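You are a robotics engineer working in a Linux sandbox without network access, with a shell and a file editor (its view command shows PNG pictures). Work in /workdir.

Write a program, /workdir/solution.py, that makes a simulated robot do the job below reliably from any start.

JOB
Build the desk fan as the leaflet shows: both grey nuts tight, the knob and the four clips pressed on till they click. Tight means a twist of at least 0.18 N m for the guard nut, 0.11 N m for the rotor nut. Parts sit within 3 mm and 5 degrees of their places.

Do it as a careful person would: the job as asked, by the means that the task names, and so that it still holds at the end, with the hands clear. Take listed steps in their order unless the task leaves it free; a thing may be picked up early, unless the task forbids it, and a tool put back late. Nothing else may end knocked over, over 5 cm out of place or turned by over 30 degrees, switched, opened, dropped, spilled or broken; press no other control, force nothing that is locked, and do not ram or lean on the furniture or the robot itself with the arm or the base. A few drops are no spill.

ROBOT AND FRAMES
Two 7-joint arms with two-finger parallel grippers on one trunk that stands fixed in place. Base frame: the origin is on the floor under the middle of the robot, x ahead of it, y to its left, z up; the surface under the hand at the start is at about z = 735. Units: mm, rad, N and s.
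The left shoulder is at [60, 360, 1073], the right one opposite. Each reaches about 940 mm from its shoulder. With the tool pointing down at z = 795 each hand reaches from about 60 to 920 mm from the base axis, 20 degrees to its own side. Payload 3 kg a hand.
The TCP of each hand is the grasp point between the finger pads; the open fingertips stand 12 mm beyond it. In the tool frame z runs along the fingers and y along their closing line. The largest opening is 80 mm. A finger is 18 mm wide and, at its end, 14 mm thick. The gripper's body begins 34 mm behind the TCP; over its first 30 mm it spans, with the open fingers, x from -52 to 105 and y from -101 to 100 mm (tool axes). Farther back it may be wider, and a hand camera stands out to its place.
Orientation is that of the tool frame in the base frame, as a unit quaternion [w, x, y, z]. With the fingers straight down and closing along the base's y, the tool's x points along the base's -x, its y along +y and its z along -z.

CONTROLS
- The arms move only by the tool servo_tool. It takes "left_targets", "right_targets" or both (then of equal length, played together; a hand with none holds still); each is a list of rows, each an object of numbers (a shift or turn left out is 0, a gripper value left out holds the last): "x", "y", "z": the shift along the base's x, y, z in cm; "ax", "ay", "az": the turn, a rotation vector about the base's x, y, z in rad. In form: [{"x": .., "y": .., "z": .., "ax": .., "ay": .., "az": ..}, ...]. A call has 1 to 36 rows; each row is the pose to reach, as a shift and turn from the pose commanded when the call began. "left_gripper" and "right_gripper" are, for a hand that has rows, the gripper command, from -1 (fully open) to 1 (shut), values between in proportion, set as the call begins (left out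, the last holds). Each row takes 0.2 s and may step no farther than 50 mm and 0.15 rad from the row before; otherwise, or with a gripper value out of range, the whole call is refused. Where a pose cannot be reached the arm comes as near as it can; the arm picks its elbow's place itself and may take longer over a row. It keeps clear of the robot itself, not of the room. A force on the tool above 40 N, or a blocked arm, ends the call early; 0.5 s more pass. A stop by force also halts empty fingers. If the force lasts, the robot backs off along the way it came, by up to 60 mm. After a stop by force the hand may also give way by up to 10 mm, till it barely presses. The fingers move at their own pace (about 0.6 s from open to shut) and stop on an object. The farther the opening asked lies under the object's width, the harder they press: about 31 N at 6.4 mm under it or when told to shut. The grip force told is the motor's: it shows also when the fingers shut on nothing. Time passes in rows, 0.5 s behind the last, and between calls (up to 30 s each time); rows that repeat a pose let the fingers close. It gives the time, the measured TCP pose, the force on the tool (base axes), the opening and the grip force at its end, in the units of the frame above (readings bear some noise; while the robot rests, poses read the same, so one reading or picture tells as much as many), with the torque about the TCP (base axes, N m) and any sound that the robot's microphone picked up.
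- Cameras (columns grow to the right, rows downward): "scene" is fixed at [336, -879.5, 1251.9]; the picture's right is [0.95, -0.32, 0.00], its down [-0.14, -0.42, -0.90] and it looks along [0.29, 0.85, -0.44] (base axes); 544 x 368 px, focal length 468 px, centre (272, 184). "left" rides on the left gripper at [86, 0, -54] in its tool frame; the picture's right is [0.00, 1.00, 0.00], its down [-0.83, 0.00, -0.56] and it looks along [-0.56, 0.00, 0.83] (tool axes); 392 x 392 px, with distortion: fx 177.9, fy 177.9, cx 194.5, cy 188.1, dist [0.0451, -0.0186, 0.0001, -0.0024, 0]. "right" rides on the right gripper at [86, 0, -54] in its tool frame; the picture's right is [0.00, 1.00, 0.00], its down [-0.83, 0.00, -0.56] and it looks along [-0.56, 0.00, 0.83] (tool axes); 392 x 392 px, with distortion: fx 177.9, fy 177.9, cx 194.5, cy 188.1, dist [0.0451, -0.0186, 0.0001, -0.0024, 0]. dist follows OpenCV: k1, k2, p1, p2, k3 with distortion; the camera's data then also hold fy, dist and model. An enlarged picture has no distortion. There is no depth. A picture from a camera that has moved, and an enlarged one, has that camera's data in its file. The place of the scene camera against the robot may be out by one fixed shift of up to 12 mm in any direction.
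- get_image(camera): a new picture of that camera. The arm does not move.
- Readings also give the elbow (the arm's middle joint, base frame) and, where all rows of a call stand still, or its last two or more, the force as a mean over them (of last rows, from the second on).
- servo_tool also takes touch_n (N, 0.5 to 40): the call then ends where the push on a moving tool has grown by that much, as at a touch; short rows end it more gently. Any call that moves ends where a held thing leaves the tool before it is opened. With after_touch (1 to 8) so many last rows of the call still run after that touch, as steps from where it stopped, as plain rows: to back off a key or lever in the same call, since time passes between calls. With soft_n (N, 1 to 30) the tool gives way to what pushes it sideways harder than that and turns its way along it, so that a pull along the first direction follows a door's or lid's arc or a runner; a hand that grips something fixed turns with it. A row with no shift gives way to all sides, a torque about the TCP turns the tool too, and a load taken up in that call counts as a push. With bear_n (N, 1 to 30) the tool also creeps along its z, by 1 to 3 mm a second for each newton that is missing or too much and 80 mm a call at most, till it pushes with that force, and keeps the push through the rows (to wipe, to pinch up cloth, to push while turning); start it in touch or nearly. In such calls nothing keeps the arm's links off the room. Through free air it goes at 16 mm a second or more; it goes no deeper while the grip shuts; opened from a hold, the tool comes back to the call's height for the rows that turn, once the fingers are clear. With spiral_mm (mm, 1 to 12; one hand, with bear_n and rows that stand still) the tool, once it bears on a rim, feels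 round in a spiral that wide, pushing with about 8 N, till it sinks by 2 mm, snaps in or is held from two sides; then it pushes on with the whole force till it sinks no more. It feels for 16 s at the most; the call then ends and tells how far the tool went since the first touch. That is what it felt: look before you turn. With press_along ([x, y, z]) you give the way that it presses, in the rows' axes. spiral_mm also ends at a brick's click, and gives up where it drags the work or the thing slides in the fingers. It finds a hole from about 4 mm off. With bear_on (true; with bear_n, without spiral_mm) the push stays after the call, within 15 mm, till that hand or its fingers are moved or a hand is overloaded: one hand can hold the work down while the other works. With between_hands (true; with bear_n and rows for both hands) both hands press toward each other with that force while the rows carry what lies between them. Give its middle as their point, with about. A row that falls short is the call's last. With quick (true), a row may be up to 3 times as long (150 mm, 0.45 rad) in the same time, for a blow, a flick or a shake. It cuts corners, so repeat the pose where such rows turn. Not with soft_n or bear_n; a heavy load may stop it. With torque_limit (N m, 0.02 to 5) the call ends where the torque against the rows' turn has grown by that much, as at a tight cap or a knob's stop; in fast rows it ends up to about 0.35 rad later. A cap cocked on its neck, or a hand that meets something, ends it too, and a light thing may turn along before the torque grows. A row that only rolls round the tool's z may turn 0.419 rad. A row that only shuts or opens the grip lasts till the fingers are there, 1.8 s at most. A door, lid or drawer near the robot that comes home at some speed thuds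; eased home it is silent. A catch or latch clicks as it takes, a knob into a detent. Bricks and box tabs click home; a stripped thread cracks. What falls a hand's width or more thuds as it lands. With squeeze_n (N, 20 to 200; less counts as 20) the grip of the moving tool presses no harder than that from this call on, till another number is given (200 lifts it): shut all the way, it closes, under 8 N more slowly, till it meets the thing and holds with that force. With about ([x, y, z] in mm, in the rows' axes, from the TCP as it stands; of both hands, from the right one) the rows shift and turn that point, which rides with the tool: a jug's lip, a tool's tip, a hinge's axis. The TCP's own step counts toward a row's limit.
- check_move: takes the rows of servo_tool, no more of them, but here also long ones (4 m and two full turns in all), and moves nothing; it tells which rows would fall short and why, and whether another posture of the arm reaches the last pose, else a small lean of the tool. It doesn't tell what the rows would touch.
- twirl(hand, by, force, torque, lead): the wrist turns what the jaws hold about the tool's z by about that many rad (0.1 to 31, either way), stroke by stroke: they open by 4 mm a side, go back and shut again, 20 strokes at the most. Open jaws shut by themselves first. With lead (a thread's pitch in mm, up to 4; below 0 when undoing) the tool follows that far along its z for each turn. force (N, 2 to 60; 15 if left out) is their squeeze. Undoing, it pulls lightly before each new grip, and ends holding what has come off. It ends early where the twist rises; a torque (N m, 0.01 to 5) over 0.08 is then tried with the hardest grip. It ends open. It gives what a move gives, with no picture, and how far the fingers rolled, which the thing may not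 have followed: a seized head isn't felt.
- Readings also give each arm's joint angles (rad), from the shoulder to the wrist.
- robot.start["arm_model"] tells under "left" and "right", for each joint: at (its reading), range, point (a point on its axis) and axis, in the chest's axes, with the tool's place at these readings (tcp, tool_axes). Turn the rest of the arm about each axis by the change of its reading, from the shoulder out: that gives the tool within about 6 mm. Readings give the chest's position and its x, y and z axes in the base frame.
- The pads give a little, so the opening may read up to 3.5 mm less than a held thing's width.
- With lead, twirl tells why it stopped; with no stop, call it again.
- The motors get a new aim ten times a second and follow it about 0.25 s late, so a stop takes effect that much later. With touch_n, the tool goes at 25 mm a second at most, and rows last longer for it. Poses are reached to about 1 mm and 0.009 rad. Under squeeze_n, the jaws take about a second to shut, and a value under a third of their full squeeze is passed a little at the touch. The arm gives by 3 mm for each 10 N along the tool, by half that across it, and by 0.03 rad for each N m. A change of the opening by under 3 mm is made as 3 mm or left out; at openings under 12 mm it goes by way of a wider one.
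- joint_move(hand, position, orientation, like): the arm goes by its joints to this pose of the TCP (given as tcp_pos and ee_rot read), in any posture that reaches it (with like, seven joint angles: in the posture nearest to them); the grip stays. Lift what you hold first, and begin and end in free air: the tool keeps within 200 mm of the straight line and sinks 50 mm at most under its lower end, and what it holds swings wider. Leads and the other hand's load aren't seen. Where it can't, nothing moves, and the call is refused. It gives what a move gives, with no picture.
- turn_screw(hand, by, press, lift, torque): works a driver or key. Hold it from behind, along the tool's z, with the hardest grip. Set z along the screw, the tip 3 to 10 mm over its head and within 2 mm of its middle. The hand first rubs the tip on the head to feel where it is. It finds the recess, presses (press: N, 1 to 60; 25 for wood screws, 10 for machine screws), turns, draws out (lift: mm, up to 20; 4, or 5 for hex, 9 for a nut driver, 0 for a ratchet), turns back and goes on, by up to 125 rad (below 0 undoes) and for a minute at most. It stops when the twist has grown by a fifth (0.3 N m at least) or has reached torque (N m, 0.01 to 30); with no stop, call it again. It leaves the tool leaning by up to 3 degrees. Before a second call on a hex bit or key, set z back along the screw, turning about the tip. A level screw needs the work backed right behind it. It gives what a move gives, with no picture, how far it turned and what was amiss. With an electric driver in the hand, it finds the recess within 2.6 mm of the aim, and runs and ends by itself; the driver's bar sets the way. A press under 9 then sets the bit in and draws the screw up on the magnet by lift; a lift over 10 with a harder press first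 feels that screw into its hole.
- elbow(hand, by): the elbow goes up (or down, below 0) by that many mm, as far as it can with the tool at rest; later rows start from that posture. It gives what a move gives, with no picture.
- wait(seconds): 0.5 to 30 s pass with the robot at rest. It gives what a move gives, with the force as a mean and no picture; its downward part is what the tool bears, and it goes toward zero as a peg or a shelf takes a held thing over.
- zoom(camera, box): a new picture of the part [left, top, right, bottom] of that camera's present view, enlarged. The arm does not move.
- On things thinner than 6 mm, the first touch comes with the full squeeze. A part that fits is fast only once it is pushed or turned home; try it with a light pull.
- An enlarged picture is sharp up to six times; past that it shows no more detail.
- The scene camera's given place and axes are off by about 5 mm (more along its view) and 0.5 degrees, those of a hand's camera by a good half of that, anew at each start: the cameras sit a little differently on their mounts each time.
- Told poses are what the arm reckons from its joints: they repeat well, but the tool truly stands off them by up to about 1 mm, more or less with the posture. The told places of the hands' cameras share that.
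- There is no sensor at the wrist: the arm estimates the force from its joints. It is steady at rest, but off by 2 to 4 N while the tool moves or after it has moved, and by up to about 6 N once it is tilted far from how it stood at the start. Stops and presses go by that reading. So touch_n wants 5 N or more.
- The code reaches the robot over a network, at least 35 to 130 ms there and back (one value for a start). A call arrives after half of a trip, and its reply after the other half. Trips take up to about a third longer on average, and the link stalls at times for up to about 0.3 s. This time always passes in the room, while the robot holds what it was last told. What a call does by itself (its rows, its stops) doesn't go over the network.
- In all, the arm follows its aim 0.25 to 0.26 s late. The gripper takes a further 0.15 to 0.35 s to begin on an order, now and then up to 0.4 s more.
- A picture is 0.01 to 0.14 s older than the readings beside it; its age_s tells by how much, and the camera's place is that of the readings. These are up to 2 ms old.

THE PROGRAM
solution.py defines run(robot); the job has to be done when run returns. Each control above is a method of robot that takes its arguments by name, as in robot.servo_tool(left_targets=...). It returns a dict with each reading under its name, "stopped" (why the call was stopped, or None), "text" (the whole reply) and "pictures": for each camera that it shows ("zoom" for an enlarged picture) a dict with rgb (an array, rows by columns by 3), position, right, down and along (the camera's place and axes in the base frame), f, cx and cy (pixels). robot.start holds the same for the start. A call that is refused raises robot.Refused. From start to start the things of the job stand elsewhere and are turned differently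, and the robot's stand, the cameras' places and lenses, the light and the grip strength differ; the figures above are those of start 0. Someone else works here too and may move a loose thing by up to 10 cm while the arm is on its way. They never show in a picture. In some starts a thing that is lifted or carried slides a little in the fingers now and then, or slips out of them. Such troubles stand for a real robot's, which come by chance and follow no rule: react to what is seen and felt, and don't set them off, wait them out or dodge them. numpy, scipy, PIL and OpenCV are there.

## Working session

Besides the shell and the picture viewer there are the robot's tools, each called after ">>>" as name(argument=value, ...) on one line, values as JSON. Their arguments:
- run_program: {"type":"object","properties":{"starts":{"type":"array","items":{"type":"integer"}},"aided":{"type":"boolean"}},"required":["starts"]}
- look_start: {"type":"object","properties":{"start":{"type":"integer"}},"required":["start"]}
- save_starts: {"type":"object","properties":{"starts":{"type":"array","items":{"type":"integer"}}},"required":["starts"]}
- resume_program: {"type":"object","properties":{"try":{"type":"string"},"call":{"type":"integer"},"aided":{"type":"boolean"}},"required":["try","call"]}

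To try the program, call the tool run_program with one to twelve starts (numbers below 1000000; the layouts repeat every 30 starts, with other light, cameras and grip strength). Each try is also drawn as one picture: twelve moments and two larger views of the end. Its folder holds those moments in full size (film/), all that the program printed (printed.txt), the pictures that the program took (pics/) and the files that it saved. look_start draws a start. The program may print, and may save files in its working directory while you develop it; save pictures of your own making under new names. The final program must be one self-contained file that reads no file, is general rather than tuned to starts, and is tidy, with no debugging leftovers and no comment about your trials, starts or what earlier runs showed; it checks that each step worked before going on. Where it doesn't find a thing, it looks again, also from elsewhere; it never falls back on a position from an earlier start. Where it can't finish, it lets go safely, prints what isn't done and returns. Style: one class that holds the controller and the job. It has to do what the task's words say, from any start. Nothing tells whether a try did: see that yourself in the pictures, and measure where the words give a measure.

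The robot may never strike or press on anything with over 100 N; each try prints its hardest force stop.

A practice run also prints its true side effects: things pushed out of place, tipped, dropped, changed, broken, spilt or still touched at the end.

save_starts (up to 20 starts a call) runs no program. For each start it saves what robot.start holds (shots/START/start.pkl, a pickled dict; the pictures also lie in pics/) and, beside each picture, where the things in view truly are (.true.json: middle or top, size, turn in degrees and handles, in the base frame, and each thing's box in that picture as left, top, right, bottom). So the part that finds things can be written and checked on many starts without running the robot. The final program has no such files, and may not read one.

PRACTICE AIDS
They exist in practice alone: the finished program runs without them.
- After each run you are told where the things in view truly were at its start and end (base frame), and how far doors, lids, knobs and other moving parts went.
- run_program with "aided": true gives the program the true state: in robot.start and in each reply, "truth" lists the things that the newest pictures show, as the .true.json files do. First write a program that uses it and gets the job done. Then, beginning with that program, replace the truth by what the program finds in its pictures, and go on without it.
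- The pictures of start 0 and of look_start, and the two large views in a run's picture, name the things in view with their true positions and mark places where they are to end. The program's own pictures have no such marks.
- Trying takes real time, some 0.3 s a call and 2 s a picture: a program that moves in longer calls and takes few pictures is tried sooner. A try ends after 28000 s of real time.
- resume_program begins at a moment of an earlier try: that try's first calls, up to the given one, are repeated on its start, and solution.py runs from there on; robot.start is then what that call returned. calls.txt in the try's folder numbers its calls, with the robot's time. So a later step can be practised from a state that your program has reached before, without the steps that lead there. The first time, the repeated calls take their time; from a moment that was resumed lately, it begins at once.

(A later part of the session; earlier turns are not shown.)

```bash
cd /workdir && cat src/models.py
```

```text
# Outlines of a finger, as the hand's camera sees it with the jaws shut.
FINGER_EDGES = np.array([
    [[7.52, 8.3, 10.79, 7.43, 2.5, 10.7], [8.91, 9.4, -4.53, 8.82, 9.45, 7.85],
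     [-6.75, 8.04, -5.85, 7.46, 8.03, -5.87], [-8.55, 2.0, -5.42, -8.64, 7.0, -5.5],
     [9.25, 14.15, -4.55, 8.75, 14.35, 7.47], [9.82, 22.34, -17.13, 8.99, 16.11, -6.56]],
    [[7.42, -2.5, 10.64, 7.49, -8.3, 10.75], [8.74, -9.4, 7.85, 8.78, -9.43, -4.54],
     [7.46, -7.96, -5.85, -6.75, -7.93, -5.85], [-8.66, -7.0, -5.5, -8.57, -2.0, -5.41],
     [8.43, -14.44, 7.45, 8.65, -14.44, -4.58], [8.82, -16.17, -6.51, 9.84, -22.24, -17.19]]])

# Round bodies: their radius up to the shoulder, that of their top face, and that of the bore, which may go through.
Round = collections.namedtuple("Round", "radius face bottom shoulder top bore through")
ROUND = {
    "knob": Round(13.9, 13.5, 0.0, 14.0, 15.9, 3.2, False),
    "guard nut": Round(24.5, 24.3, 0.0, 9.5, 11.0, 14.3, True),
    "spacer": Round(8.9, 8.6, 0.0, 7.5, 9.0, 4.6, True),
    "rotor": Round(20.0, 18.8, 0.0, 21.0, 22.0, 4.6, True),
    "rotor nut": Round(14.0, 12.9, 0.0, 12.0, 16.0, 4.2, False),
    "dome": Round(23.0, 21.0, 35.0, 45.4, 47.0, 0.0, False),
    "clip": Round(7.75, 7.45, 0.0, 16.6, 17.5, 3.0, False),
}
# The rings (radius, z) that show round the fan's axis from above, once this part is on.
CROWNS = {
    "bowl": [(4, 180), (13.4, 141), (35, 129)],
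    "guard nut": [(4, 180), (14.3, 140), (24.5, 140)],
    "spacer": [(4, 180), (8.8, 150), (14.3, 140), (24.5, 140)],
    "rotor": [(4.3, 176), (19.4, 172)],
    "rotor nut": [(13.4, 188), (19.4, 172)],
}
PIN = np.array([78.0, 0.0, 31.0])
PEGS = np.array([99.0 * heading(math.pi / 4 + k * math.pi / 2) for k in range(4)])


def finger_edge(side, width):
    shift = np.array([0.0, side * width / 2, 0.0])
    kinds = (DARK, DARK, DARK, DARK, ANY, ANY)
    return np.vstack([line(ends[:3] + shift, ends[3:] + shift, kind, 14)
                      for ends, kind in zip(FINGER_EDGES[(1 - side) // 2], kinds)])


def turned(edge, angle):
    axes = spin(angle)
    return np.column_stack([edge[:, :3] @ axes.T, edge[:, 3:6] @ axes.T, edge[:, 6]])


def square(half, z, kind, hole=False):
    way = -1.0 if hole else 1.0
    side = line([half, way * (2 - half), z], [half, way * (half - 2), z], kind, 10)
    return np.vstack([turned(side, k * math.pi / 2) for k in range(4)])


def post(view, frame, profile, centre, kind, count=32):
    """The outline of a round post, without its foot."""
    edge = silhouette(view, frame, solid(profile, centre), kind, count)
    return edge[edge[:, 2] > profile[0][1] + 0.1]


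def profile_of(name):
    body = ROUND[name]
    return [(body.radius, body.bottom), (body.radius, body.shoulder), (body.face, body.top)]


def middle_height(name, tilt):
    """How high the middle of a small part is when it rests on the mat with this tilt."""
    return ROUND[name].radius * abs(math.sin(tilt)) + ROUND[name].top / 2 * abs(math.cos(tilt))


def toppled_pose(name, topples):
    """A small part's own frame after so many quarter turns toward -x, in the frame of its place on the mat."""
    axes = turn([0, -topples * math.pi / 2, 0])
    return pose(middle_height(name, topples * math.pi / 2) * UP - axes[:, 2] * ROUND[name].top / 2, axes)


def toppled_outline(name, topples):
    points = place(toppled_pose(name, topples), solid(profile_of(name)))
    return lambda view, frame: silhouette(view, frame, points, ON_MAT if topples == 1 else ANY)


def bore_shows(view, name, frame, z):
    """Whether the end of a small part at this height of its own frame has a dark hole."""
    def brightness(radius):
        return np.median(sample(view.log, project(view, place(frame, ring(radius, z, ANY)[None, :, :3]))).mean(-1))
    return brightness(0.45 * ROUND[name].bore) < brightness(ROUND[name].bore + 2.5) - 0.2


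def round_outline(name, kind=ANY):
    _, face, _, _, top, bore, through = ROUND[name]
    profile = profile_of(name)
    rings = [ring(face, top, ANY, 32)] + [ring(bore, top, ANY, 32)] * through

    def outline(view, frame):
        if name in ("rotor", "dome"):
            return np.vstack([post(view, frame, profile, (0, 0), kind, 64)] + rings)
        return np.vstack([silhouette(view, frame, solid(profile), kind)] + rings)
    return outline


def base_points():
    corners = [(65, 20), (-15, 20), (-15, -20), (65, -20)]
    return np.array([np.array([x, y, z]) + (40 - inset) * heading(a + k * math.pi / 2)
                     for inset, z in ((0, 2), (0, 14), (1.2, 16.8), (4, 18))
                     for k, (x, y) in enumerate(corners) for a in np.linspace(0, math.pi / 2, 5)])


def base_outline(view, frame):
    return silhouette(view, frame, base_points(), ON_MAT, 120)


def pin_outline(view, frame):
    return np.vstack([post(view, frame, [(3, 20), (3, 27.5), (2.2, 31)], PIN[:2], ANY),
                      ring(2.2, 31, ANY, 16, PIN[:2])])


def shaft_outline(view, frame):
    return np.vstack([post(view, frame, [(4, 174), (4, 180.3), (3, 182)], (0, 0), ANY),
                      ring(3, 182, ANY, 24)])


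def head_outline(view, frame):
    head = post(view, frame, [(33, 112), (33, 122), (32.1, 124.1), (30, 125)], (0, 0), LIGHT, 64)
    return np.vstack([shaft_outline(view, frame), head, square(16, 128, ANY), ring(13.4, 141, ANY)])


def crown_outline(name):
    rings = np.vstack([ring(radius, z, ANY) for radius, z in CROWNS[name]])
    return lambda view, frame: rings


def stand_outline(view, frame):
    return np.vstack([base_outline(view, frame), head_outline(view, frame)])


def plate_outline(view, frame):
    return np.vstack([ring(35, 4, LIGHT), square(16.6, 4, ANY, hole=True)])


def peg_outline(view, frame):
    """A peg from straight above; the frame lies where its clip will sit."""
    return silhouette(view, frame, solid([(2.6, 0), (2.6, 8), (1.8, 11)]), LIGHT, 32)


def peg_in_eyelet_outline(view, frame):
    return np.vstack([peg_outline(view, frame), ring(4.5, -1, LIGHT, 32, hole=True), ring(8.65, -1, ANY, 32)])


def tab_outline(view, frame):
    block = np.array([[x, y, z] for x in (80, 107) for y in (-8, 8) for z in (30, 34)], float)
    edges = [silhouette(view, frame, block @ spin(math.pi / 4 + k * math.pi / 2).T, LIGHT, 32) for k in range(4)]
    edge = np.vstack(edges)
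    return edge[np.hypot(edge[:, 0], edge[:, 1]) > 89]


def rim_outline(view, frame):
    return np.vstack([silhouette(view, frame, solid([(86, 24), (86, 34)]), LIGHT, 96), tab_outline(view, frame)])


def bowl_outline(view, frame):
    return np.vstack([rim_outline(view, frame), plate_outline(view, frame)])


def eyelet_outline(view, frame):
    edges = []
    for centre in PEGS[:, :2]:
        outer = silhouette(view, frame, solid([(8.65, 0), (8.65, 4)], centre), LIGHT, 28)
        edges += [outer[np.hypot(outer[:, 0], outer[:, 1]) > 97], ring(3.8, 4, ANY, 14, centre, hole=True)]
    return np.vstack(edges)


def dome_outline(view, frame):
    return np.vstack([round_outline("dome", ORANGE)(view, frame), eyelet_outline(view, frame)])


def outline_of(name, topples=0):
    if topples:
        return toppled_outline(name, topples)
    return {"stand": stand_outline, "bowl": bowl_outline, "dome": dome_outline}.get(name) or round_outline(name)


def sights_of(name):
    """What to look at to measure a thing: points of it, and how wide a view of each."""
    if name == "stand":
        return [((25, 0, 10), 110), ((0, 0, 135), 40), ((0, 0, 178), 14)]
    if name == "bowl":
        return [((0, 0, 20), 120), ((0, 0, 0), 45)]
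    if name == "dome":
        return [((0, 0, 40), 38)] + [(peg + 2 * UP, 24) for peg in PEGS]
    return [((0, 0, ROUND[name].top / 2), ROUND[name].radius + 16)]
```

```bash
cd /workdir && cat src/survey.py
```

```text
# The table is mapped on a grid of cells; CELLS holds their x and y.
CELL = 2.5
CELLS = np.stack(np.meshgrid(np.arange(150, 1150, CELL), np.arange(-700, 700, CELL), indexing="ij"), -1)
SOLID, ORANGE_TINT, BRASS_TINT, GREY_TINT, BARE = range(5)
HUE_WEIGHTS = np.array([[-.7, 1, -.3], [1, 0, -1], [1, -1, 0], [.33, .33, .33]], np.float32)


def ramp(values, low, high):
    return np.clip((values - low) / (high - low), 0, 1)


def mat_hue(views):
    """The usual greenness, warmth, redness and brightness of the mat in these views."""
    hues = np.vstack([view.log[::4, ::4].reshape(-1, 3) for view in views]) @ HUE_WEIGHTS.T
    return np.median(hues[hues[:, 0] > 0.55 * np.percentile(hues[:, 0], 85)], axis=0)


def tints(view, mat):
    """For each pixel: how far it is not mat, orange, brass and dark grey."""
    green, warm, _, bright = np.moveaxis(view.log @ HUE_WEIGHTS.T - mat.astype(np.float32), -1, 0)
    neutral, yellow = ramp(-green, 0.04, 0.11), ramp(warm, 0.3, 0.55)
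    redness = -green / np.maximum(warm, 0.3)
    brass, orange = yellow * ramp(-redness, -0.2, -0.12), yellow * ramp(-np.abs(redness - 0.3), -0.18, -0.1)
    grey = neutral * ramp(-np.abs(warm), -0.4, -0.25) * ramp(-bright, -0.65, -0.4)
    solid_share = np.maximum(neutral, ramp(np.abs(warm), 0.3, 0.55))
    return np.dstack([cv2.dilate(solid_share, np.ones((3, 3))), orange, brass, grey])


def overhead(views, z):
    """Maps of what all views agree stands at this height over the table."""
    points = np.dstack([CELLS, np.full(CELLS.shape[:2], TABLE + z)])
    bare, colours = np.zeros(CELLS.shape[:2], np.float32), np.zeros((*CELLS.shape[:2], 4), np.float32)
    for view in views:
        pixels = project(view, points)
        tint, seen = sample(view.tints, pixels), in_sight(view, pixels, 1)
        bare = np.maximum(bare, (1 - tint[..., SOLID]) * seen)
        colours = np.maximum(colours, tint * seen[..., None])
    return np.dstack([colours * (1 - bare[..., None]), bare])


def leaflet_distances(views):
    """For each cell: how far it is from where a leaflet or the wall rises."""
    points = np.dstack([CELLS, np.full(CELLS.shape[:2], TABLE)])
    balance = np.zeros(CELLS.shape[:2], np.float32)
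    for view in views:
        pixels = project(view, points)
        balance += (sample(view.tints, pixels)[..., SOLID] - 0.55) * in_sight(view, pixels, 1)
    covered = cv2.morphologyEx((balance >= 0).astype(np.uint8), cv2.MORPH_CLOSE, np.ones((5, 5)))
    covered = cv2.morphologyEx(covered, cv2.MORPH_OPEN, np.ones((41, 41)))
    foot = CELLS[-1, 0, 0] - CELL * np.cumprod(covered[::-1], axis=0).sum(0)
    before = CELLS[..., 0] < np.where(foot > 700, foot, 1100.0)
    return CELL * cv2.distanceTransform(before.astype(np.uint8), cv2.DIST_L2, 5)


def mat_cells(level):
    """The cells of the mat that nothing covers."""
    bare = cv2.morphologyEx((level[..., BARE] > 0.5).astype(np.uint8), cv2.MORPH_CLOSE, np.ones((2, 2)))
    labels = cv2.connectedComponents(bare)[1]
    return labels == 1 + np.argmax(np.bincount(labels.ravel(), minlength=2)[1:])


def band(inner, outer, centre=(0.0, 0.0)):
    """Points that fill a flat ring."""
    points = lattice((outer, outer, 0), 1.0)[:, :2]
    return points[(np.hypot(*points.T) >= inner) & (np.hypot(*points.T) <= outer)] + centre


def blade_band(middle, half_angle):
    """Points that fill three sectors of the rotor's disc."""
    points = band(25, 64)
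    return points[np.abs(wrapped(3 * (np.arctan2(points[:, 1], points[:, 0]) - middle))) < 3 * half_angle]


def base_band(inner, outer):
    """Points that lie this far outside the foot of the stand."""
    points = lattice((140, 140, 0), 2.0)[:, :2]
    beyond = np.hypot(*np.maximum(np.abs(points - (25, 0)) - (40, 20), 0).T) - 40
    return points[(beyond >= inner) & (beyond <= outer)]


TABS = np.vstack([band(0, 7, peg[:2]) for peg in PEGS])
# What a thing looks like from above: terms of tint, height and points.
PATTERNS = {
    "stand": [(SOLID, 10, base_band(-12, -4)), (BARE, 10, base_band(6, 13)), (SOLID, 115, band(15, 28)),
              (SOLID, 140, band(0, 14)), (SOLID, 165, band(0, 3))],
    "fan": [(SOLID, 155, band(82, 86)), (BARE, 155, band(92, 97)), (SOLID, 115, band(15, 28)), (SOLID, 155, TABS)],
    "bowl": [(SOLID, 30, band(82, 86)), (BARE, 30, band(92, 97)), (SOLID, 6, band(25, 33)), (BARE, 6, band(0, 12)),
             (SOLID, 30, TABS)],
    "dome": [(SOLID, 6, band(82, 86)), (BARE, 6, band(92, 97)), (ORANGE_TINT, 44, band(0, 19)), (SOLID, 6, TABS)],
    "rotor": [(ORANGE_TINT, 10, band(0, 19)), (ORANGE_TINT, 10, blade_band(0, 0.48)), (BARE, 10, blade_band(math.pi / 3, 0.4))],
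    "knob": [(ORANGE_TINT, 16, band(0, 11)), (BARE, 16, band(18, 22))],
    "guard nut": [(GREY_TINT, 10, band(16, 23)), (BARE, 10, band(7, 11)), (BARE, 10, band(29, 33))],
    "spacer": [(BRASS_TINT, 6, band(0, 8)), (BARE, 6, band(13, 17))],
    "rotor nut": [(GREY_TINT, 16, band(8, 12)), (GREY_TINT, 16, band(0, 8)), (BARE, 16, band(18, 22))],
    "clip": [(GREY_TINT, 16, band(0, 6)), (BARE, 16, band(11, 14)), (BARE, 10, band(14, 22))],
}
SYMMETRY = {"stand": 2 * math.pi, "fan": math.pi / 2, "bowl": math.pi / 2, "dome": math.pi / 2, "rotor": 2 * math.pi / 3}


def match(levels, name):
    """For each cell: how well the thing's pattern fits there, and at which yaw."""
    best, best_yaw = np.zeros(CELLS.shape[:2], np.float32), np.zeros(CELLS.shape[:2])
    for yaw in np.arange(0, SYMMETRY.get(name, 0.1), 0.1):
        score = 1.0
        for tint, z, points in PATTERNS[name]:
            points = points @ spin(yaw)[:2, :2].T / CELL
            half = int(np.abs(points).max()) + 1.5
            kernel = np.histogram2d(*points.T, bins=int(2 * half), range=[[-half, half]] * 2)[0] / len(points)
            share = cv2.filter2D(levels(z)[..., tint], -1, kernel, borderType=cv2.BORDER_CONSTANT)
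            score = score * share ** (2 if tint == BARE and half < 15 else 1)
        best_yaw[score > best] = yaw
        best = np.maximum(best, score)
    return best, best_yaw


def cell_distances(point):
    return np.linalg.norm(CELLS - point[:2], axis=2)


def cell_of(points):
    """The indices of the cells nearest to these points."""
    steps = np.clip(np.rint((points[..., :2] - CELLS[0, 0]) / CELL), 0, np.array(CELLS.shape[:2]) - 1).astype(int)
    return steps[..., 0], steps[..., 1]


def best_cell(scores):
    return np.unravel_index(np.argmax(scores), scores.shape)
```

```bash
cd /workdir && cat src/plan.py
```

```text
# grip: the TCP's height over the part's bottom; width: what the jaws then read; leans: the leans of the
# tool with which it can go on the fan; entry, rest, seat: the height of its bottom where it meets its
# post, where it comes to rest when lowered, and where it ends; fit: how far it must sink to be on the post.
Part = collections.namedtuple("Part", "grip width leans entry rest seat fit")
PARTS = {
    "stand": Part(160, 7, (0,), 0, 0, 0, 0),
    "knob": Part(16, 27, (.28,), 31, 21.3, 20, 5),
    "bowl": Part(38, 2, (0,), 128, 125, 125, 1),
    "guard nut": Part(18, 48, (0, -.15), 141, 135.9, 129, 2.5),
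    "spacer": Part(14, 17, (0, -.15, .15, -.3), 182, 141, 141, 7),
    "rotor": Part(27, 39, (0, -.15, .15), 182, 150, 150, 7),
    "rotor nut": Part(15, 27, (0, -.15, .15, -.3, .3), 182, 178.9, 172, 1.2),
    "dome": Part(50, 45, (0,), 175, 159, 159, 12),
    "clip": Part(17, 15, (0, -.15, .15, -.3, .3), 175, 165.5, 164, 2.5),
}
GUARDS = ("bowl", "dome")
SMALL = ("knob", "guard nut", "spacer", "rotor nut", "clip")
# A tool that leans by a positive angle has its camera's side down.
ANY_LEAN = (0, -.15, .15, -.3, .3, .4, -.45, -.6, -.75)
TIPPING_LEAN = 0.4
CANTS = {"clip": (-.3, -.15, .15, .3), "knob": (-.15, .15), "rotor nut": (-.15, .15), "spacer": (-.12, .12)}
YAWS = np.linspace(0, 2 * math.pi, 32, endpoint=False)

# The room that things take, as upright discs: x, y, top, radius.
BULK = {name: [(0, 0, body.top, body.radius)] for name, body in ROUND.items()}
BULK["stand"] = [(5, 0, 18, 64), (45, 0, 18, 64), (78, 0, 31, 4), (0, 0, 128, 34), (0, 42, 112, 18), (0, -42, 112, 18),
                 (0, 0, 141, 14), (0, 0, 182, 4)]
BULK["bowl"] = ([(0, 0, 9, 62)] + [(*74 * heading(a)[:2], 34, 14) for a in np.arange(24) * math.pi / 12]
                + [(*peg[:2], top, radius) for peg in PEGS for top, radius in ((34, 10), (50, 3))])
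BULK["dome"] += [(0, 0, 18, 87), (0, 0, 30, 70), (0, 0, 38, 50)] + [(*peg[:2], 4, 9) for peg in PEGS]
BULK["rotor"] += [(0, 0, 14, 68)]

# The hand behind its fingers, as balls: x, y, z, radius.
HAND_BALLS = np.array([(x, y, -44, 10) for x in (-22, 0, 22) for y in np.linspace(-91, 91, 11)]
                      + [(x, y, -75, 10) for x in (-22, 22) for y in (-91, -65, 65, 91)]
                      + [(-42, y, z, 10) for y in np.linspace(-40, 40, 5) for z in (-57, -75)]
                      + [(x, y, z, 10) for x, z in ((50, -60), (75, -44), (95, -44)) for y in (-14, 0, 14)]
                      + [(0, 0, z, 58) for z in (-110, -160, -210)], float)
# The wrist and the forearm, as balls of ARM_RADIUS: how far up the forearm, and how far to its side.
ARM_BALLS = np.array([(0, -75), (0, 0), (0, 75), (90, -65), (90, 0), (90, 65), (180, 0)], float)
ARM_RADIUS, UPPER_ARM, FOREARM, FOREARM_KINK = 55.0, 326.6, 392.8, 0.21
LAST_JOINT_MIDDLE, LAST_JOINT_SWING, LEAST_WRIST_PITCH = -0.785, 2.45, -0.25
SHORTEST_STRETCH, LONGEST_STRETCH = 200.0, 703.0
LEAFLET_SLOPE = 1.75


def thing(name, frame, topples=0):
    """A thing at its place.  A small part may lie on its side (one topple) or upside down (two)."""
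    return SimpleNamespace(name=name, at=frame.at, axes=frame.axes, topples=topples)


def radius_of(name):
    return max(math.hypot(x, y) + radius for x, y, _, radius in BULK[name])


def top_of(name):
    return max(disc[2] for disc in BULK[name])


def elbow_room(name):
    """How far from the fan's shaft a loose part has to lie."""
    return radius_of(name) + (80 if name in GUARDS else 120 if name in ("knob", "rotor") else 160)


def opening_for(name):
    return PARTS[name].width + (22 if name in GUARDS else 18)


def discs_of(item):
    bulk = np.array(BULK[item.name], float)
    if item.topples == 1:
        bulk[0, 2:] = 2 * bulk[0, 3], math.hypot(bulk[0, 3], bulk[0, 2] / 2)
    return np.column_stack([place(item, bulk[:, :3]), bulk[:, 3]])


def finger_balls(opening):
    return np.array([(x, side * (opening / 2 + y), z, 3) for x in (-6, 6) for side in (-1, 1)
                     for y, z in ((3, 9), (11, 7), (11, -5), (19, -17))], float)


def grip_pose(name, yaw, lean, cant=0.0):
    """The tool's pose in a part's frame, when it grips that part.  With a cant, one finger stands higher than the other."""
    axes = spin(yaw) @ turn([cant, -lean, 0]) @ DOWN
    dip = 12 * math.cos(lean) + 9 * abs(math.sin(lean)) + (opening_for(name) / 2 + 8) * abs(math.sin(cant))
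    height = max(PARTS[name].grip, dip + 1.5)
    pads = (height - 12 + top_of(name)) / 2
    return pose(pads * UP + axes[:, 2] * (height - pads) / axes[2, 2], axes)


def tipping_grip(height, yaw, lean):
    """The tool's pose that has a small part's middle, at this height, just inside the fingertips."""
    axes = spin(yaw) @ turn([0, -lean, 0]) @ DOWN
    return pose(height * UP - axes @ [-3, 0, 8.5], axes)


def grips_of(name, leans, topples=0, cants=(0.0,)):
    if topples:
        height = max(9.0, middle_height(name, topples * math.pi / 2))
        yaws = YAWS if topples == 2 else (0.0,) if leans == (TIPPING_LEAN,) and not ROUND[name].through else (0.0, math.pi)
        return [tipping_grip(height, yaw, lean) for lean in leans for yaw in yaws]
    if name == "bowl":
        flats = [k * math.pi / 2 + way * math.pi / 16 for k in range(4) for way in (-1, 1)]
        return [pose(82.2 * heading(flat) + PARTS[name].grip * UP, spin(flat + way * math.pi / 2) @ DOWN)
                for flat in flats for way in (-1, 1)]
    yaws = {"stand": (math.pi / 2, -math.pi / 2), "dome": YAWS[4::8]}.get(name, YAWS)
    return [grip_pose(name, yaw, lean, cant) for cant in cants for lean in leans for yaw in yaws]


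# A stance is a tool pose as six numbers: position, lean (a level rotation vector) and yaw.
def stance_pose(stances):
    zeros = np.zeros_like(stances[..., :1])
    lean, yaw = np.concatenate([stances[..., 3:5], zeros], -1), np.concatenate([zeros, zeros, stances[..., 5:]], -1)
    return pose(stances[..., :3], turn(lean) @ turn(yaw) @ DOWN)


def stance_of(hand, tool, last_joint=LAST_JOINT_MIDDLE):
    """The stance of a tool pose, with the yaw that puts the arm's last joint nearest to this angle."""
    down = tool.axes[:, 2]
    lean = np.cross(-UP, down)
    lean *= math.atan2(np.linalg.norm(lean), -down[2]) / (np.linalg.norm(lean) + 1e-12)
    yaw = yaw_of(pose(tool.at, turn(-lean) @ tool.axes @ DOWN))
    out = tool.at - 207 * down - hand.shoulder
    near = math.atan2(out[1], out[0]) + hand.side * last_joint
    return np.array([*tool.at, *lean[:2], near + wrapped(yaw - near)])


def upright(at, yaw):
    return np.array([*at, 0.0, 0.0, yaw])


def raised(stance, by):
    return stance + [0, 0, by, 0, 0, 0]


def overlooking(point, yaw, height, short=0.0):
    """The stance that puts the camera this high over a point, or so much short of it."""
    return upright(point + (height + MOUNT_AT[2]) * UP + (MOUNT_AT[0] - short) * heading(yaw), yaw)


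def route(start, goals, pace):
    """Stances along straight lines through the goals, a step apart."""
    steps = []
    for goal in goals:
        change = goal - start
        count = max(1, math.ceil(max(np.linalg.norm(change[:3]) / pace, np.linalg.norm(change[3:]) / 0.14)))
        steps += [start + change * (k + 1) / count for k in range(count)]
        start = goal
    return steps


def arm_state(hand, stances):
    """How the arm stands for each stance, with its elbow up.

    It tells the stretch from shoulder to wrist, the wrist's pitch, how far the last
    joint has rolled from its middle, and the balls of the wrist and the forearm.
    """
    axes = stance_pose(stances).axes
    down = axes[..., 2]
    flange = stances[:, :3] - 207 * down
    forearm = unit(hand.shoulder - flange)
    for _ in range(2):
        back = square_to(forearm + 0.3 * square_to(hand.shoulder - flange, UP), down)
        wrist = flange + 88 * back
        stretch, inward = np.linalg.norm(hand.shoulder - wrist, axis=1), unit(hand.shoulder - wrist)
        cosine = np.clip((stretch ** 2 + FOREARM ** 2 - UPPER_ARM ** 2) / (2 * FOREARM * stretch), -1, 1)
        rise = FOREARM_KINK + np.arccos(cosine)[:, None]
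        forearm = np.cos(rise) * inward + np.sin(rise) * square_to(UP, inward)
    centres = wrist[:, None] + ARM_BALLS[:, :1] * forearm[:, None] + ARM_BALLS[:, 1:] * np.cross(down, back)[:, None]
    rough = stances[:, 5] - np.arctan2(-inward[:, 1], -inward[:, 0])
    roll = rough + wrapped(np.arctan2(np.sum(back * axes[..., 1], 1), np.sum(back * axes[..., 0], 1)) - rough)
    return SimpleNamespace(stretch=stretch, pitch=np.arctan2(np.sum(forearm * back, 1), -np.sum(forearm * down, 1)),
                           roll=hand.side * roll - LAST_JOINT_MIDDLE,
                           balls=np.concatenate([centres, np.full((*centres.shape[:2], 1), ARM_RADIUS)], -1))


def carried(stances, balls):
    """Balls of the tool's frame, in the base frame for each stance."""
    tools = stance_pose(stances)
    centres = tools.at[:, None] + balls[:, :3] @ tools.axes.transpose(0, 2, 1)
    return np.concatenate([centres, np.broadcast_to(balls[:, 3:], (*centres.shape[:2], 1))], -1)


def least_gap(balls, discs, leaflet, flat=False):
    """For each set of balls (or flat discs): its least distance from the discs and from the leaflet."""
    spread, radius = (balls[..., 3], 0.0) if flat else (0.0 * balls[..., 3], balls[..., 3])
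    aside = np.linalg.norm(balls[..., None, :2] - discs[:, :2], axis=-1) - discs[:, 3] - spread[..., None]
    above = balls[..., None, 2] - discs[:, 2]
    gap = np.hypot(np.maximum(aside, 0), np.maximum(above, 0)) + np.minimum(np.maximum(aside, above), 0)
    down_the_slope = balls[..., :2] - (balls[..., 2:3] - TABLE) * [1 / LEAFLET_SLOPE, 0]
    return (np.minimum(gap.min(-1), 0.9 * leaflet[cell_of(down_the_slope)] - spread) - radius).min(-1)
```

```bash
cd /workdir && sed -n 1,430p src/job.py
```

```text
TIGHT = {"guard nut": 0.18, "rotor nut": 0.11}
THREAD_PITCH = 1.25
TRUNK = np.array([0.0, 0.0, 2000.0, 150.0])
# The table as a disc, lowered so that the hand may come nearer to it than to the things on it.
FLOOR = np.array([0.0, 0.0, TABLE - 10, 5000.0])
WORK_SPOT, HANDY_SPOT = np.array([420.0, 0.0]), np.array([620.0, 200.0])
SURVEYS = ([(400, 200), (580, 200), (760, 200)], [(360, 60), (520, 330), (660, 40), (780, 330)])
SEEK = [(0, 0), (1, 0), (-1, 0), (0, 1), (0, -1), (2, 0), (-2, 0), (1, 1), (-1, -1), (1, -1), (-1, 1), (3, 0), (-3, 0)]
# The least gap for the hand's body: in general, and at the fan's own seats.
WIDE_BERTH, CLOSE_BERTH = 12.0, 2.0
TRIES = 8


class Trouble(Exception):
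    """A step went wrong, and may be tried again."""


class FanBuilder:
    def __init__(self, robot):
        self.robot = robot
        self.now = dict(robot.start)
        self.offered, self.snaps, self.strokes = False, 0, 0
        self.hands = [self.new_hand("left", 1), self.new_hand("right", -1)]
        self.stand = None
        self.loose, self.fitted, self.impostors = [], [], []
        self.room = np.full(CELLS.shape[:2], 1000.0)
        self.leaflet = np.full(CELLS.shape[:2], 1000.0)
        self.setbacks = 0
        self.random = np.random.default_rng(0)

    def new_hand(self, name, side):
        hand = SimpleNamespace(name=name, side=side, lens=self.robot.start["pictures"][name], holds=None, parked=True,
                               mount=pose(MOUNT_AT, MOUNT_AXES), shoulder=np.array([60.0, side * 360.0, 1073.0]))
        hand.told_mount = within(self.tool(hand), hand.lens["position"])
        return hand

    # Readings and motion

    def call(self, control, **arguments):
        try:
            reply = getattr(self.robot, control)(**arguments)
        except self.robot.Refused as refusal:
            raise Trouble(f"{control} was refused: {refusal}") from refusal
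        self.now.update(reply)
        self.snaps += "heard: " in reply["text"] and "snap" in reply["text"]
        return reply

    def reading(self, hand, name):
        return np.array(self.now[f"{hand.name}_{name}"], float)

    def tool(self, hand):
        axes = Rotation.from_quat(np.roll(self.reading(hand, "ee_rot"), -1)).as_matrix()
        return pose(self.reading(hand, "tcp_pos"), axes)

    def here(self, hand):
        return stance_of(hand, self.tool(hand), self.reading(hand, "joint angles")[6])

    def servo(self, hand, steps, opening=None, **options):
        """Play steps (shift, turn) from where the hand is.  Tells whether a touch ended them."""
        rows = [dict(zip(("x", "y", "z", "ax", "ay", "az"), map(float, (*shift / 10, *twist)))) for shift, twist in steps]
        options[f"{hand.name}_targets"] = rows
        if opening is not None:
            options[f"{hand.name}_gripper"] = float(np.clip(1 - opening / 40, -1, 1))
        reply = self.call("servo_tool", **options)
        stop = reply["stopped"] or ""
        if "left the tool" in stop:
            name, hand.holds = hand.holds.name if hand.holds else "part", None
            raise Trouble(f"the {name} slipped out of the fingers")
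        if "out of reach" in reply["text"] or stop and "as much as was asked" not in stop:
            raise Trouble(stop or "a pose was out of reach")
        return bool(stop)

    def move(self, hand, *goals, pace=40.0, rest=1, **options):
        """Take a hand through these stances in straight lines.  Tells whether a touch stopped it."""
        stances = route(self.here(hand), goals, pace)
        stances += stances[-1:] * rest
        while stances:
            start, yaw = self.tool(hand), self.here(hand)[5]
            count = 1 + len(list(itertools.takewhile(lambda stance: abs(stance[5] - yaw) < 2.8, stances[1:36])))
            tools, stances = [stance_pose(stance) for stance in stances[:count]], stances[count:]
            if self.servo(hand, [(tool.at - start.at, turn_of(tool.axes @ start.axes.T)) for tool in tools], **options):
                return True
        return False

    def stay(self, hand, rows, **options):
        self.servo(hand, [(np.zeros(3), np.zeros(3))] * rows, **options)

    def lift(self, hand, by, **options):
        self.move(hand, raised(self.here(hand), by), **options)

    def roll(self, hand, by, wait=0, sink=0.0, pace=0.4, **options):
        """Turn the upright hand about its axis, after a wait for the fingers."""
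        count = max(1, math.ceil(abs(by) / pace))
        shares = [0.0] * wait + [(k + 1) / count for k in range(count)]
        self.servo(hand, [(-sink * share * UP, by * share * UP) for share in shares], **options)

    # Keeping clear of things

    def fan_discs(self):
        return [discs_of(thing(name, self.seat(name, peg))) for name, peg in self.fitted]

    def gaps(self, hand, stances, opening, ignore=None):
        """For each stance: how clear the fingers, the rest of the arm and what it holds are."""
        things = [item for item in [self.stand, *self.loose] if item and item is not ignore]
        discs = np.vstack([TRUNK, *map(discs_of, things), *self.fan_discs(), FLOOR])
        fingers = least_gap(carried(stances, finger_balls(opening)), discs[:-1], self.leaflet)
        body = np.minimum(least_gap(carried(stances, HAND_BALLS), discs, self.leaflet),
                          least_gap(arm_state(hand, stances).balls, discs[1:], self.leaflet))
        if not hand.holds:
            return fingers, body, np.full(len(stances), np.inf)
        bulk = np.array(BULK[hand.holds.name], float)
        bottoms = np.column_stack([place(hand.holds, bulk[:, :3] * [1, 1, 0]), bulk[:, 3]])
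        return fingers, body, least_gap(carried(stances, bottoms), discs[:-1], self.leaflet, flat=True)

    def costs(self, hand, stances, opening, ignore=None, berth=WIDE_BERTH):
        """How awkward each stance is; infinite where the hand can't stand."""
        stances = np.array(stances)
        arm, balls = arm_state(hand, stances), carried(stances, HAND_BALLS)
        fingers, body, _ = self.gaps(hand, stances, opening, ignore)
        off_mat = np.maximum(0, 35 - self.room[cell_of(balls)]) * (balls[..., 2] - balls[..., 3] < TABLE + 20)
        cost = (0.4 * np.maximum(0, 9 - fingers) ** 2 + 0.12 * np.maximum(0, 24 - body) ** 2 + 2 * off_mat.max(1)
                + 0.15 * np.maximum(0, np.abs(arm.stretch - 465) - 165) + 2 * np.maximum(0, np.abs(arm.roll) - 1) ** 2
                + 80 * np.maximum(0, 0.25 - arm.pitch) + 40 * np.linalg.norm(stances[:, 3:5], axis=1)
                + 0.05 * np.maximum(0, -hand.side * stances[:, 1]))
        possible = ((arm.stretch > SHORTEST_STRETCH) & (arm.stretch < LONGEST_STRETCH) & (arm.pitch > LEAST_WRIST_PITCH)
                    & (np.abs(arm.roll) < LAST_JOINT_SWING) & (fingers > 0) & (body > berth))
        return np.where(possible, cost + 4 * self.setbacks * self.random.random(len(cost)), np.inf)

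    def way(self, hand, goal, opening):
        """The corners of the lowest clear way to a stance."""
        start, width = self.here(hand), max(opening or 0, float(self.reading(hand, "width")))
        for floor in np.arange(min(start[2], goal[2]), TABLE + 340, 15):
            first, last = raised(start, max(0, floor - start[2])), raised(goal, max(0, floor - goal[2]))
            if np.min(self.gaps(hand, np.array([first, *route(first, [last], 15)]), width)) > 14:
                return first, last, goal
        return raised(start, TABLE + 325 - start[2]), raised(goal, TABLE + 325 - goal[2]), goal

    def raise_elbow(self, hand):
        """Bring the elbow back over the arm if it has swung out while the hand is upright and high."""
        stance, elbow = self.here(hand), self.reading(hand, "elbow") - hand.shoulder
        swung = abs(np.cross(square_to(stance[:3] - hand.shoulder, UP), elbow)[2]) > 130
        if swung and stance[2] > TABLE + 150 and np.linalg.norm(stance[3:5]) < 0.05:
            with contextlib.suppress(Trouble):
                self.call("elbow", hand=hand.name, by=200)

    def travel(self, hand, goal, opening=None, rest=1):
        """Go to a stance, with the other hand out of the way."""
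        for other in self.hands:
            if other is not hand and not other.parked:
                self.park(other)
        hand.parked = False
        self.raise_elbow(hand)
        self.move(hand, *self.way(hand, goal, opening), opening=opening, rest=rest)

    def park(self, hand):
        for other in self.hands:
            other.parked = True
        self.travel(hand, upright([380, hand.side * 590, TABLE + 305], 0.0), rest=0)
        hand.parked = True

    def first_possible(self, hand, stances, opening):
        possible = np.flatnonzero(np.isfinite(self.costs(hand, stances, opening)))
        if not len(possible):
            raise Trouble("no room for the hand")
        return stances[possible[0]]

    # Pictures

    def zoom(self, hand, box):
        picture = self.call("zoom", camera=hand.name, box=[round(float(v), 1) for v in box])["pictures"]["zoom"]
        told = np.array([picture["right"], picture["down"], picture["along"]], float).T
        axes = Rotation.from_matrix(told @ MOUNT_AXES.T).as_matrix()
        tool = pose(np.array(picture["position"]) - axes @ hand.told_mount, axes)
        view = make_view(picture, chain(tool, hand.mount))
        view.tool = tool
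        return view

    def pixel(self, hand, point):
        """Where a point shows in the hand's whole picture, and the pixels to a millimetre there."""
        lens, local = hand.lens, within(chain(self.tool(hand), hand.mount), point)
        depth = max(local[2], 1.0)
        flat = local[:2] / depth
        spread = min(flat @ flat, 2.5)
        bend = 1 + spread * (lens["dist"][0] + spread * lens["dist"][1])
        return np.array([lens["cx"], lens["cy"]]) + lens["f"] * flat * bend, lens["f"] * math.sqrt(1 + spread) / depth

    def look(self, hand, point, radius):
        """An enlarged view of the ball of this radius round a point."""
        size = hand.lens["rgb"].shape[0]
        pixel, scale = self.pixel(hand, point)
        half = np.clip(radius * scale, 16, size / 2 - 1)
        pixel = np.clip(pixel, half, size - half)
        return self.zoom(hand, [*(pixel - half), *(pixel + half)])

    def look_at(self, hand, name, frame):
        """Views of those marks of a thing that the camera can see."""
        marks = [(place(frame, point), radius) for point, radius in sights_of(name)]
        size = hand.lens["rgb"].shape[0]
        seen = [mark for mark in marks[1:] if np.all(np.abs(self.pixel(hand, mark[0])[0] / size - [0.5, 0.4]) < [0.5, 0.4])]
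        return [self.look(hand, point, radius) for point, radius in marks[:1] + seen]

    def finger_views(self, hand, opening):
        self.stay(hand, 5, opening=opening)
        width, views = float(self.reading(hand, "width")), []
        for side in (1, -1):
            view = self.look(hand, place(self.tool(hand), [2, side * (width / 2 + 7), -1]), 22)
            view.at, view.axes, view.edge = MOUNT_AT, MOUNT_AXES, finger_edge(side, width)
            views.append(view)
        return views

    def calibrate(self, hand):
        """Find how the hand's camera sits on its mount, from where it sees the fingers."""
        views = self.finger_views(hand, 40) + self.finger_views(hand, 80)
        shifts = lattice((8, 8, 14), 1.0) @ MOUNT_AXES.T
        guess = search_pose(views[2:], lambda view, _: view.edge[:56:2], pose([0, 0, 0]), shifts, 0.8)
        seen = fit_pose(views, lambda view, _: view.edge, guess, [3, 3, 3, .004, .004, .004], (1.5, 1, .7, .5, .5))
        hand.mount = chain(inverse(seen), pose(MOUNT_AT, MOUNT_AXES))
        return seen.support > 0.8

    # Finding things

    def survey_views(self, stations):
        views = []
        for hand in self.hands:
            own = []
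            for x, y in stations:
                self.travel(hand, upright([x, hand.side * y, TABLE + 325], 0.0), opening=80)
                own += [self.zoom(hand, [left, 0, left + 215, 215]) for left in (0, 177)]
            mat = mat_hue(own)
            for view in own:
                view.tints = tints(view, mat)
            views += own
        return views

    def missing(self, name):
        fitted = sum(1 for done, _ in self.fitted if done == name)
        return (4 if name == "clip" else 1) - fitted

    def survey(self):
        """Map the table: the fan, the loose parts, the free mat and the leaflet."""
        views = []
        for stations in SURVEYS:
            views += self.survey_views(stations)
            levels = functools.lru_cache(None)(functools.partial(overhead, views))
            self.leaflet = leaflet_distances(views)
            self.spot_stand(levels)
            complete = self.spot_parts(levels)
            self.map_room(mat_cells(levels(6)))
            if complete and self.stand:
                return

    def scores_for(self, levels, name):
        """How well a thing fits each cell, and its yaw there; less where it was looked for in vain."""
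        scores, yaws = match(levels, name)
        for impostor in self.impostors:
            scores[cell_distances(impostor.at) < (25 if name == "stand" else 10)] *= 0.5 if impostor.name == name else 1.0
        return scores, yaws

    def spot_stand(self, levels):
        name = "stand" if self.missing("bowl") else "fan"
        scores, yaws = self.scores_for(levels, name)
        cell = best_cell(scores)
        if scores[cell] < 0.25:
            return
        at, yaw = np.array([*CELLS[cell], TABLE]), yaws[cell]
        if self.stand:
            change = wrapped((yaw - yaw_of(self.stand)) * 2 * math.pi / SYMMETRY[name]) * SYMMETRY[name] / (2 * math.pi)
            if np.linalg.norm(at - self.stand.at) < 6 and abs(change) < 0.1:
                return
            yaw = yaw_of(self.stand) + change
        self.stand = thing("stand", pose(at, spin(yaw)))

    def spot_parts(self, levels):
        """Find the parts that are still to be fitted, the large ones first.  Tells whether all were found."""
        self.loose, complete = [], True
        taken = np.zeros(CELLS.shape[:2], bool)
        for name in ("bowl", "dome", "rotor", "guard nut", "knob", "spacer", "rotor nut", "clip"):
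            if not self.missing(name):
                continue
            scores, yaws = self.scores_for(levels, name)
            for _ in range(self.missing(name)):
                cell = best_cell(np.where(taken, 0, scores))
                complete &= scores[cell] > (0.45 if radius_of(name) > 50 else 0.65)
                if scores[cell] > (0.15 if radius_of(name) > 50 else 0.3):
                    self.loose.append(thing(name, pose([*CELLS[cell], TABLE], spin(yaws[cell]))))
                    for x, y, _, radius in discs_of(self.loose[-1]):
                        taken |= cell_distances(np.array([x, y])) < radius + 5
        return complete

    def map_room(self, mat):
        """Note for each cell how far it is from the edge of the mat and from all that isn't of the fan."""
        for item in filter(None, [self.stand, *self.loose]):
            mat = mat | (cell_distances(item.at) < radius_of(item.name) + 12)
        self.room = CELL * cv2.distanceTransform(mat.astype(np.uint8), cv2.DIST_L2, 5)

    def free_spots(self, hand, others=()):
        """Handy places on the mat for the held part, with room to work round it, as choices (cost, pose)."""
        name, topples = hand.holds.name, hand.holds.topples
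        space = 120 if topples else 10 if name in GUARDS else 50
        cost = cell_distances(HANDY_SPOT * [1, hand.side]) + 4 * np.maximum(0, radius_of(name) + space - self.room)
        cost += 20 * np.maximum(0, radius_of(name) + min(space, 30) - self.room)
        for item in filter(None, [self.stand, *self.loose, *others]):
            apart, distances = radius_of(name) + radius_of(item.name), cell_distances(item.at)
            cost += 20 * np.maximum(0, apart + 10 - distances) + 3 * np.maximum(0, apart + space + 10 - distances)
            if item.name == "stand":
                cost += 10 * np.maximum(0, elbow_room(name) - distances)
        frames, costs = [], []
        for _ in range(8):
            cell = best_cell(-cost)
            frames += [pose([*CELLS[cell], TABLE], spin(yaw)) for yaw in YAWS]
            costs += [0.1 * cost[cell]] * len(YAWS)
            cost[cell_distances(CELLS[cell]) < 60] = np.inf
        if topples == 1:
            grip = grips_of(name, (TIPPING_LEAN,), 1)[0]
            costs += np.min([self.costs(other, [stance_of(other, chain(frame, grip)) for frame in frames], opening_for(name))
                             for other in self.hands], axis=0, initial=200)
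        return list(zip(costs, frames))

    def work_spot(self):
        """A place for the stand that both hands reach well, with as few parts near it as may be."""
        away = cell_distances(WORK_SPOT)
        cost = away + 4 * np.maximum(0, away - 80) + 20 * np.maximum(0, radius_of("stand") + 8 - self.room)
        for item in self.loose:
            short = elbow_room(item.name) - cell_distances(item.at)
            cost += 1000 * (short > 0) if item.name in GUARDS else 300 * (short > 0) + 3 * np.clip(short + 60, 0, 60)
        return np.array([*CELLS[best_cell(-cost)], TABLE])

    def seat(self, name, peg=0):
        """The pose of a part when it is fitted."""
        offset = {"knob": PIN * [1, 1, 0], "clip": PEGS[peg]}.get(name, np.zeros(3))
        return chain(self.stand, pose(offset + PARTS[name].seat * UP))

    def measure(self, views, item, search=9.0):
        """The pose of a thing that is on the mat about where and how it is thought to be."""
        outline, guess = outline_of(item.name, item.topples), item
        turns = item.name in ("stand", *GUARDS) or item.topples == 1
        if search:
            yaws = YAWS[:16] - math.pi / 2 if item.topples == 1 else np.linspace(-.12, .12, 7) if turns else (0.0,)
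            guess = search_pose(views, outline, guess, lattice((search, search, 0), 1.0), 1.0, yaws)
        reaches = (3, 2, 1.2, .8, .6) if item.name in GUARDS else (2, 1.2, .8, .5, .5)
        seen = fit_pose(views, outline, guess, [3, 3, 0.7 if turns else 1.5, 0, 0, .05 * turns], reaches)
        seen.at[2], seen.topples = TABLE, item.topples
        return seen

    def measure_small(self, views, item):
        """The same for a small part, which may be upright, on its side or upside down."""
        name, body = item.name, ROUND[item.name]
        seen = self.measure(views, thing(name, item), search=14)
        if seen.support < 0.9:
            seen = max(seen, self.measure(views, thing(name, item, 1), search=14), key=lambda fit: fit.support)
        if not seen.topples and not body.through and bore_shows(views[0], name, seen, body.top):
            seen = self.measure(views, thing(name, seen, 2), search=0)
        return seen

    def measure_fan(self, hand, yaw):
        """Take the stand's place anew, from straight above its shaft."""
        self.travel(hand, overlooking(self.stand.at, yaw, 300), rest=2)
        crowns = [name for name, _ in self.fitted if name in CROWNS]
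        if not crowns and not hand.holds:
            seen = self.measure(self.look_at(hand, "stand", self.stand), self.stand)
            if seen.support < 0.4:
                raise Trouble("the stand isn't where it was")
            self.stand = thing("stand", seen)
        views = [self.look(hand, self.stand.at + z * UP, radius) for z, radius in ((180, 20), (135, 45))]
        outline = crown_outline(crowns[-1]) if crowns else head_outline
        seen = search_pose(views, outline, self.stand, lattice((12, 12, 0), 0.8), 0.8)
        seen = fit_pose(views, outline, seen, [2, 2, 0, 0, 0, 0 if crowns else .02], (1.5, 1, .7, .5))
        if self.missing("rotor nut") and seen.support > 0.35:
            seen = fit_pose(views[:1], shaft_outline, seen, [1, 1, 0, 0, 0, 0], (1.5, 1, .7, .5, .5))
        if seen.support < 0.6:
            raise Trouble("the stand isn't where it was")
        self.stand = thing("stand", seen)

    def measure_pegs(self, hand):
        """Take the stand's yaw anew, from the tabs of the bowl on it."""
        self.measure_fan(hand, 0.0)
        self.travel(hand, overlooking(self.stand.at, 0.0, 385, short=45), rest=2)
        bowl = self.seat("bowl")
        wide = self.look(hand, bowl.at + 34 * UP, 125)
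        bowl = search_pose([wide], tab_outline, bowl, lattice((1, 1, 0), 1.0), 1.5, np.arange(-1.2, .37, .02))
        views = [wide] + [self.look(hand, place(bowl, peg + 36 * UP), 24) for peg in PEGS]
        seen = fit_pose(views, rim_outline, bowl, [1, 1, 1, 0, 0, .05], (3, 2, 1.2, .8, .6))
        if seen.support < 0.4:
            raise Trouble("the bowl's pegs can't be made out")
        self.stand.axes = seen.axes

    def measure_post(self, hand, name, peg, yaw):
        """The seat of the held part, from a fresh look at the post that it goes on."""
        seat = self.seat(name, peg)
        if name == "clip":
            self.travel(hand, overlooking(seat.at, yaw, 140), rest=2)
            views = [self.look(hand, seat.at, 18)]
            seen = search_pose(views, peg_in_eyelet_outline, seat, lattice((8, 8, 0), 0.5), 0.5)
            seen = fit_pose(views, peg_in_eyelet_outline, seen, [2, 2, 0, 0, 0, 0], (1, .7, .5))
            if seen.support < 0.5:
                raise Trouble("the peg isn't where it was")
            seen = search_pose(views, peg_outline, seen, lattice((1.25, 1.25, 0), 0.25), 0.3)
            return fit_pose(views, peg_outline, seen, [.5, .5, 0, 0, 0, 0], (.5, .4, .4))
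        if name == "knob":
            self.travel(hand, self.carrying(hand, pose(seat.at + 38 * UP, spin(yaw) @ self.held_axes(hand))), rest=2)
            views = [self.look(hand, place(self.stand, PIN), 16)]
            seen = search_pose(views, pin_outline, self.stand, lattice((3, 3, 0), 0.5), 0.6)
            seen = fit_pose(views, pin_outline, seen, [2, 2, 0, 0, 0, 0], (1.2, .8, .5, .5))
            if seen.support < 0.45:
                raise Trouble("the pin isn't where it was")
            return pose(seat.at + seen.at - self.stand.at, seat.axes)
        if name != "dome":
            self.measure_fan(hand, yaw)
        return self.seat(name, peg)

    # Taking, carrying and putting down

    def held_axes(self, hand):
        """The axes of the held part when it is upright and the tool has no yaw."""
        return spin(-stance_of(hand, inverse(hand.holds))[5])

    def carrying(self, hand, frame):
        """The stance that puts the held part at this pose."""
        return stance_of(hand, chain(frame, inverse(hand.holds)))

    def viewpoints(self, item, stance):
        """Stances from which to measure a thing before it is gripped, the best first."""
        yaw, afar = stance[5], [overlooking(item.at, 0.0, 300, short) for short in (0, 90, 180)]
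        if item.name == "stand" or item.name in GUARDS:
            return [overlooking(item.at, yaw, height) for height in ((300,) if item.name == "stand" else (250, 330))] + afar
        return [overlooking(item.at, yaw, height, 25) for height in (130, 190)] + [raised(stance, by) for by in (100, 60)] + afar

    def plan_grip(self, item, leans, cants=(0.0,), berth=WIDE_BERTH):
        """The cost, hand and grip that suit a thing best."""
        grips, opening, plans = grips_of(item.name, leans, item.topples, cants), opening_for(item.name), []
```

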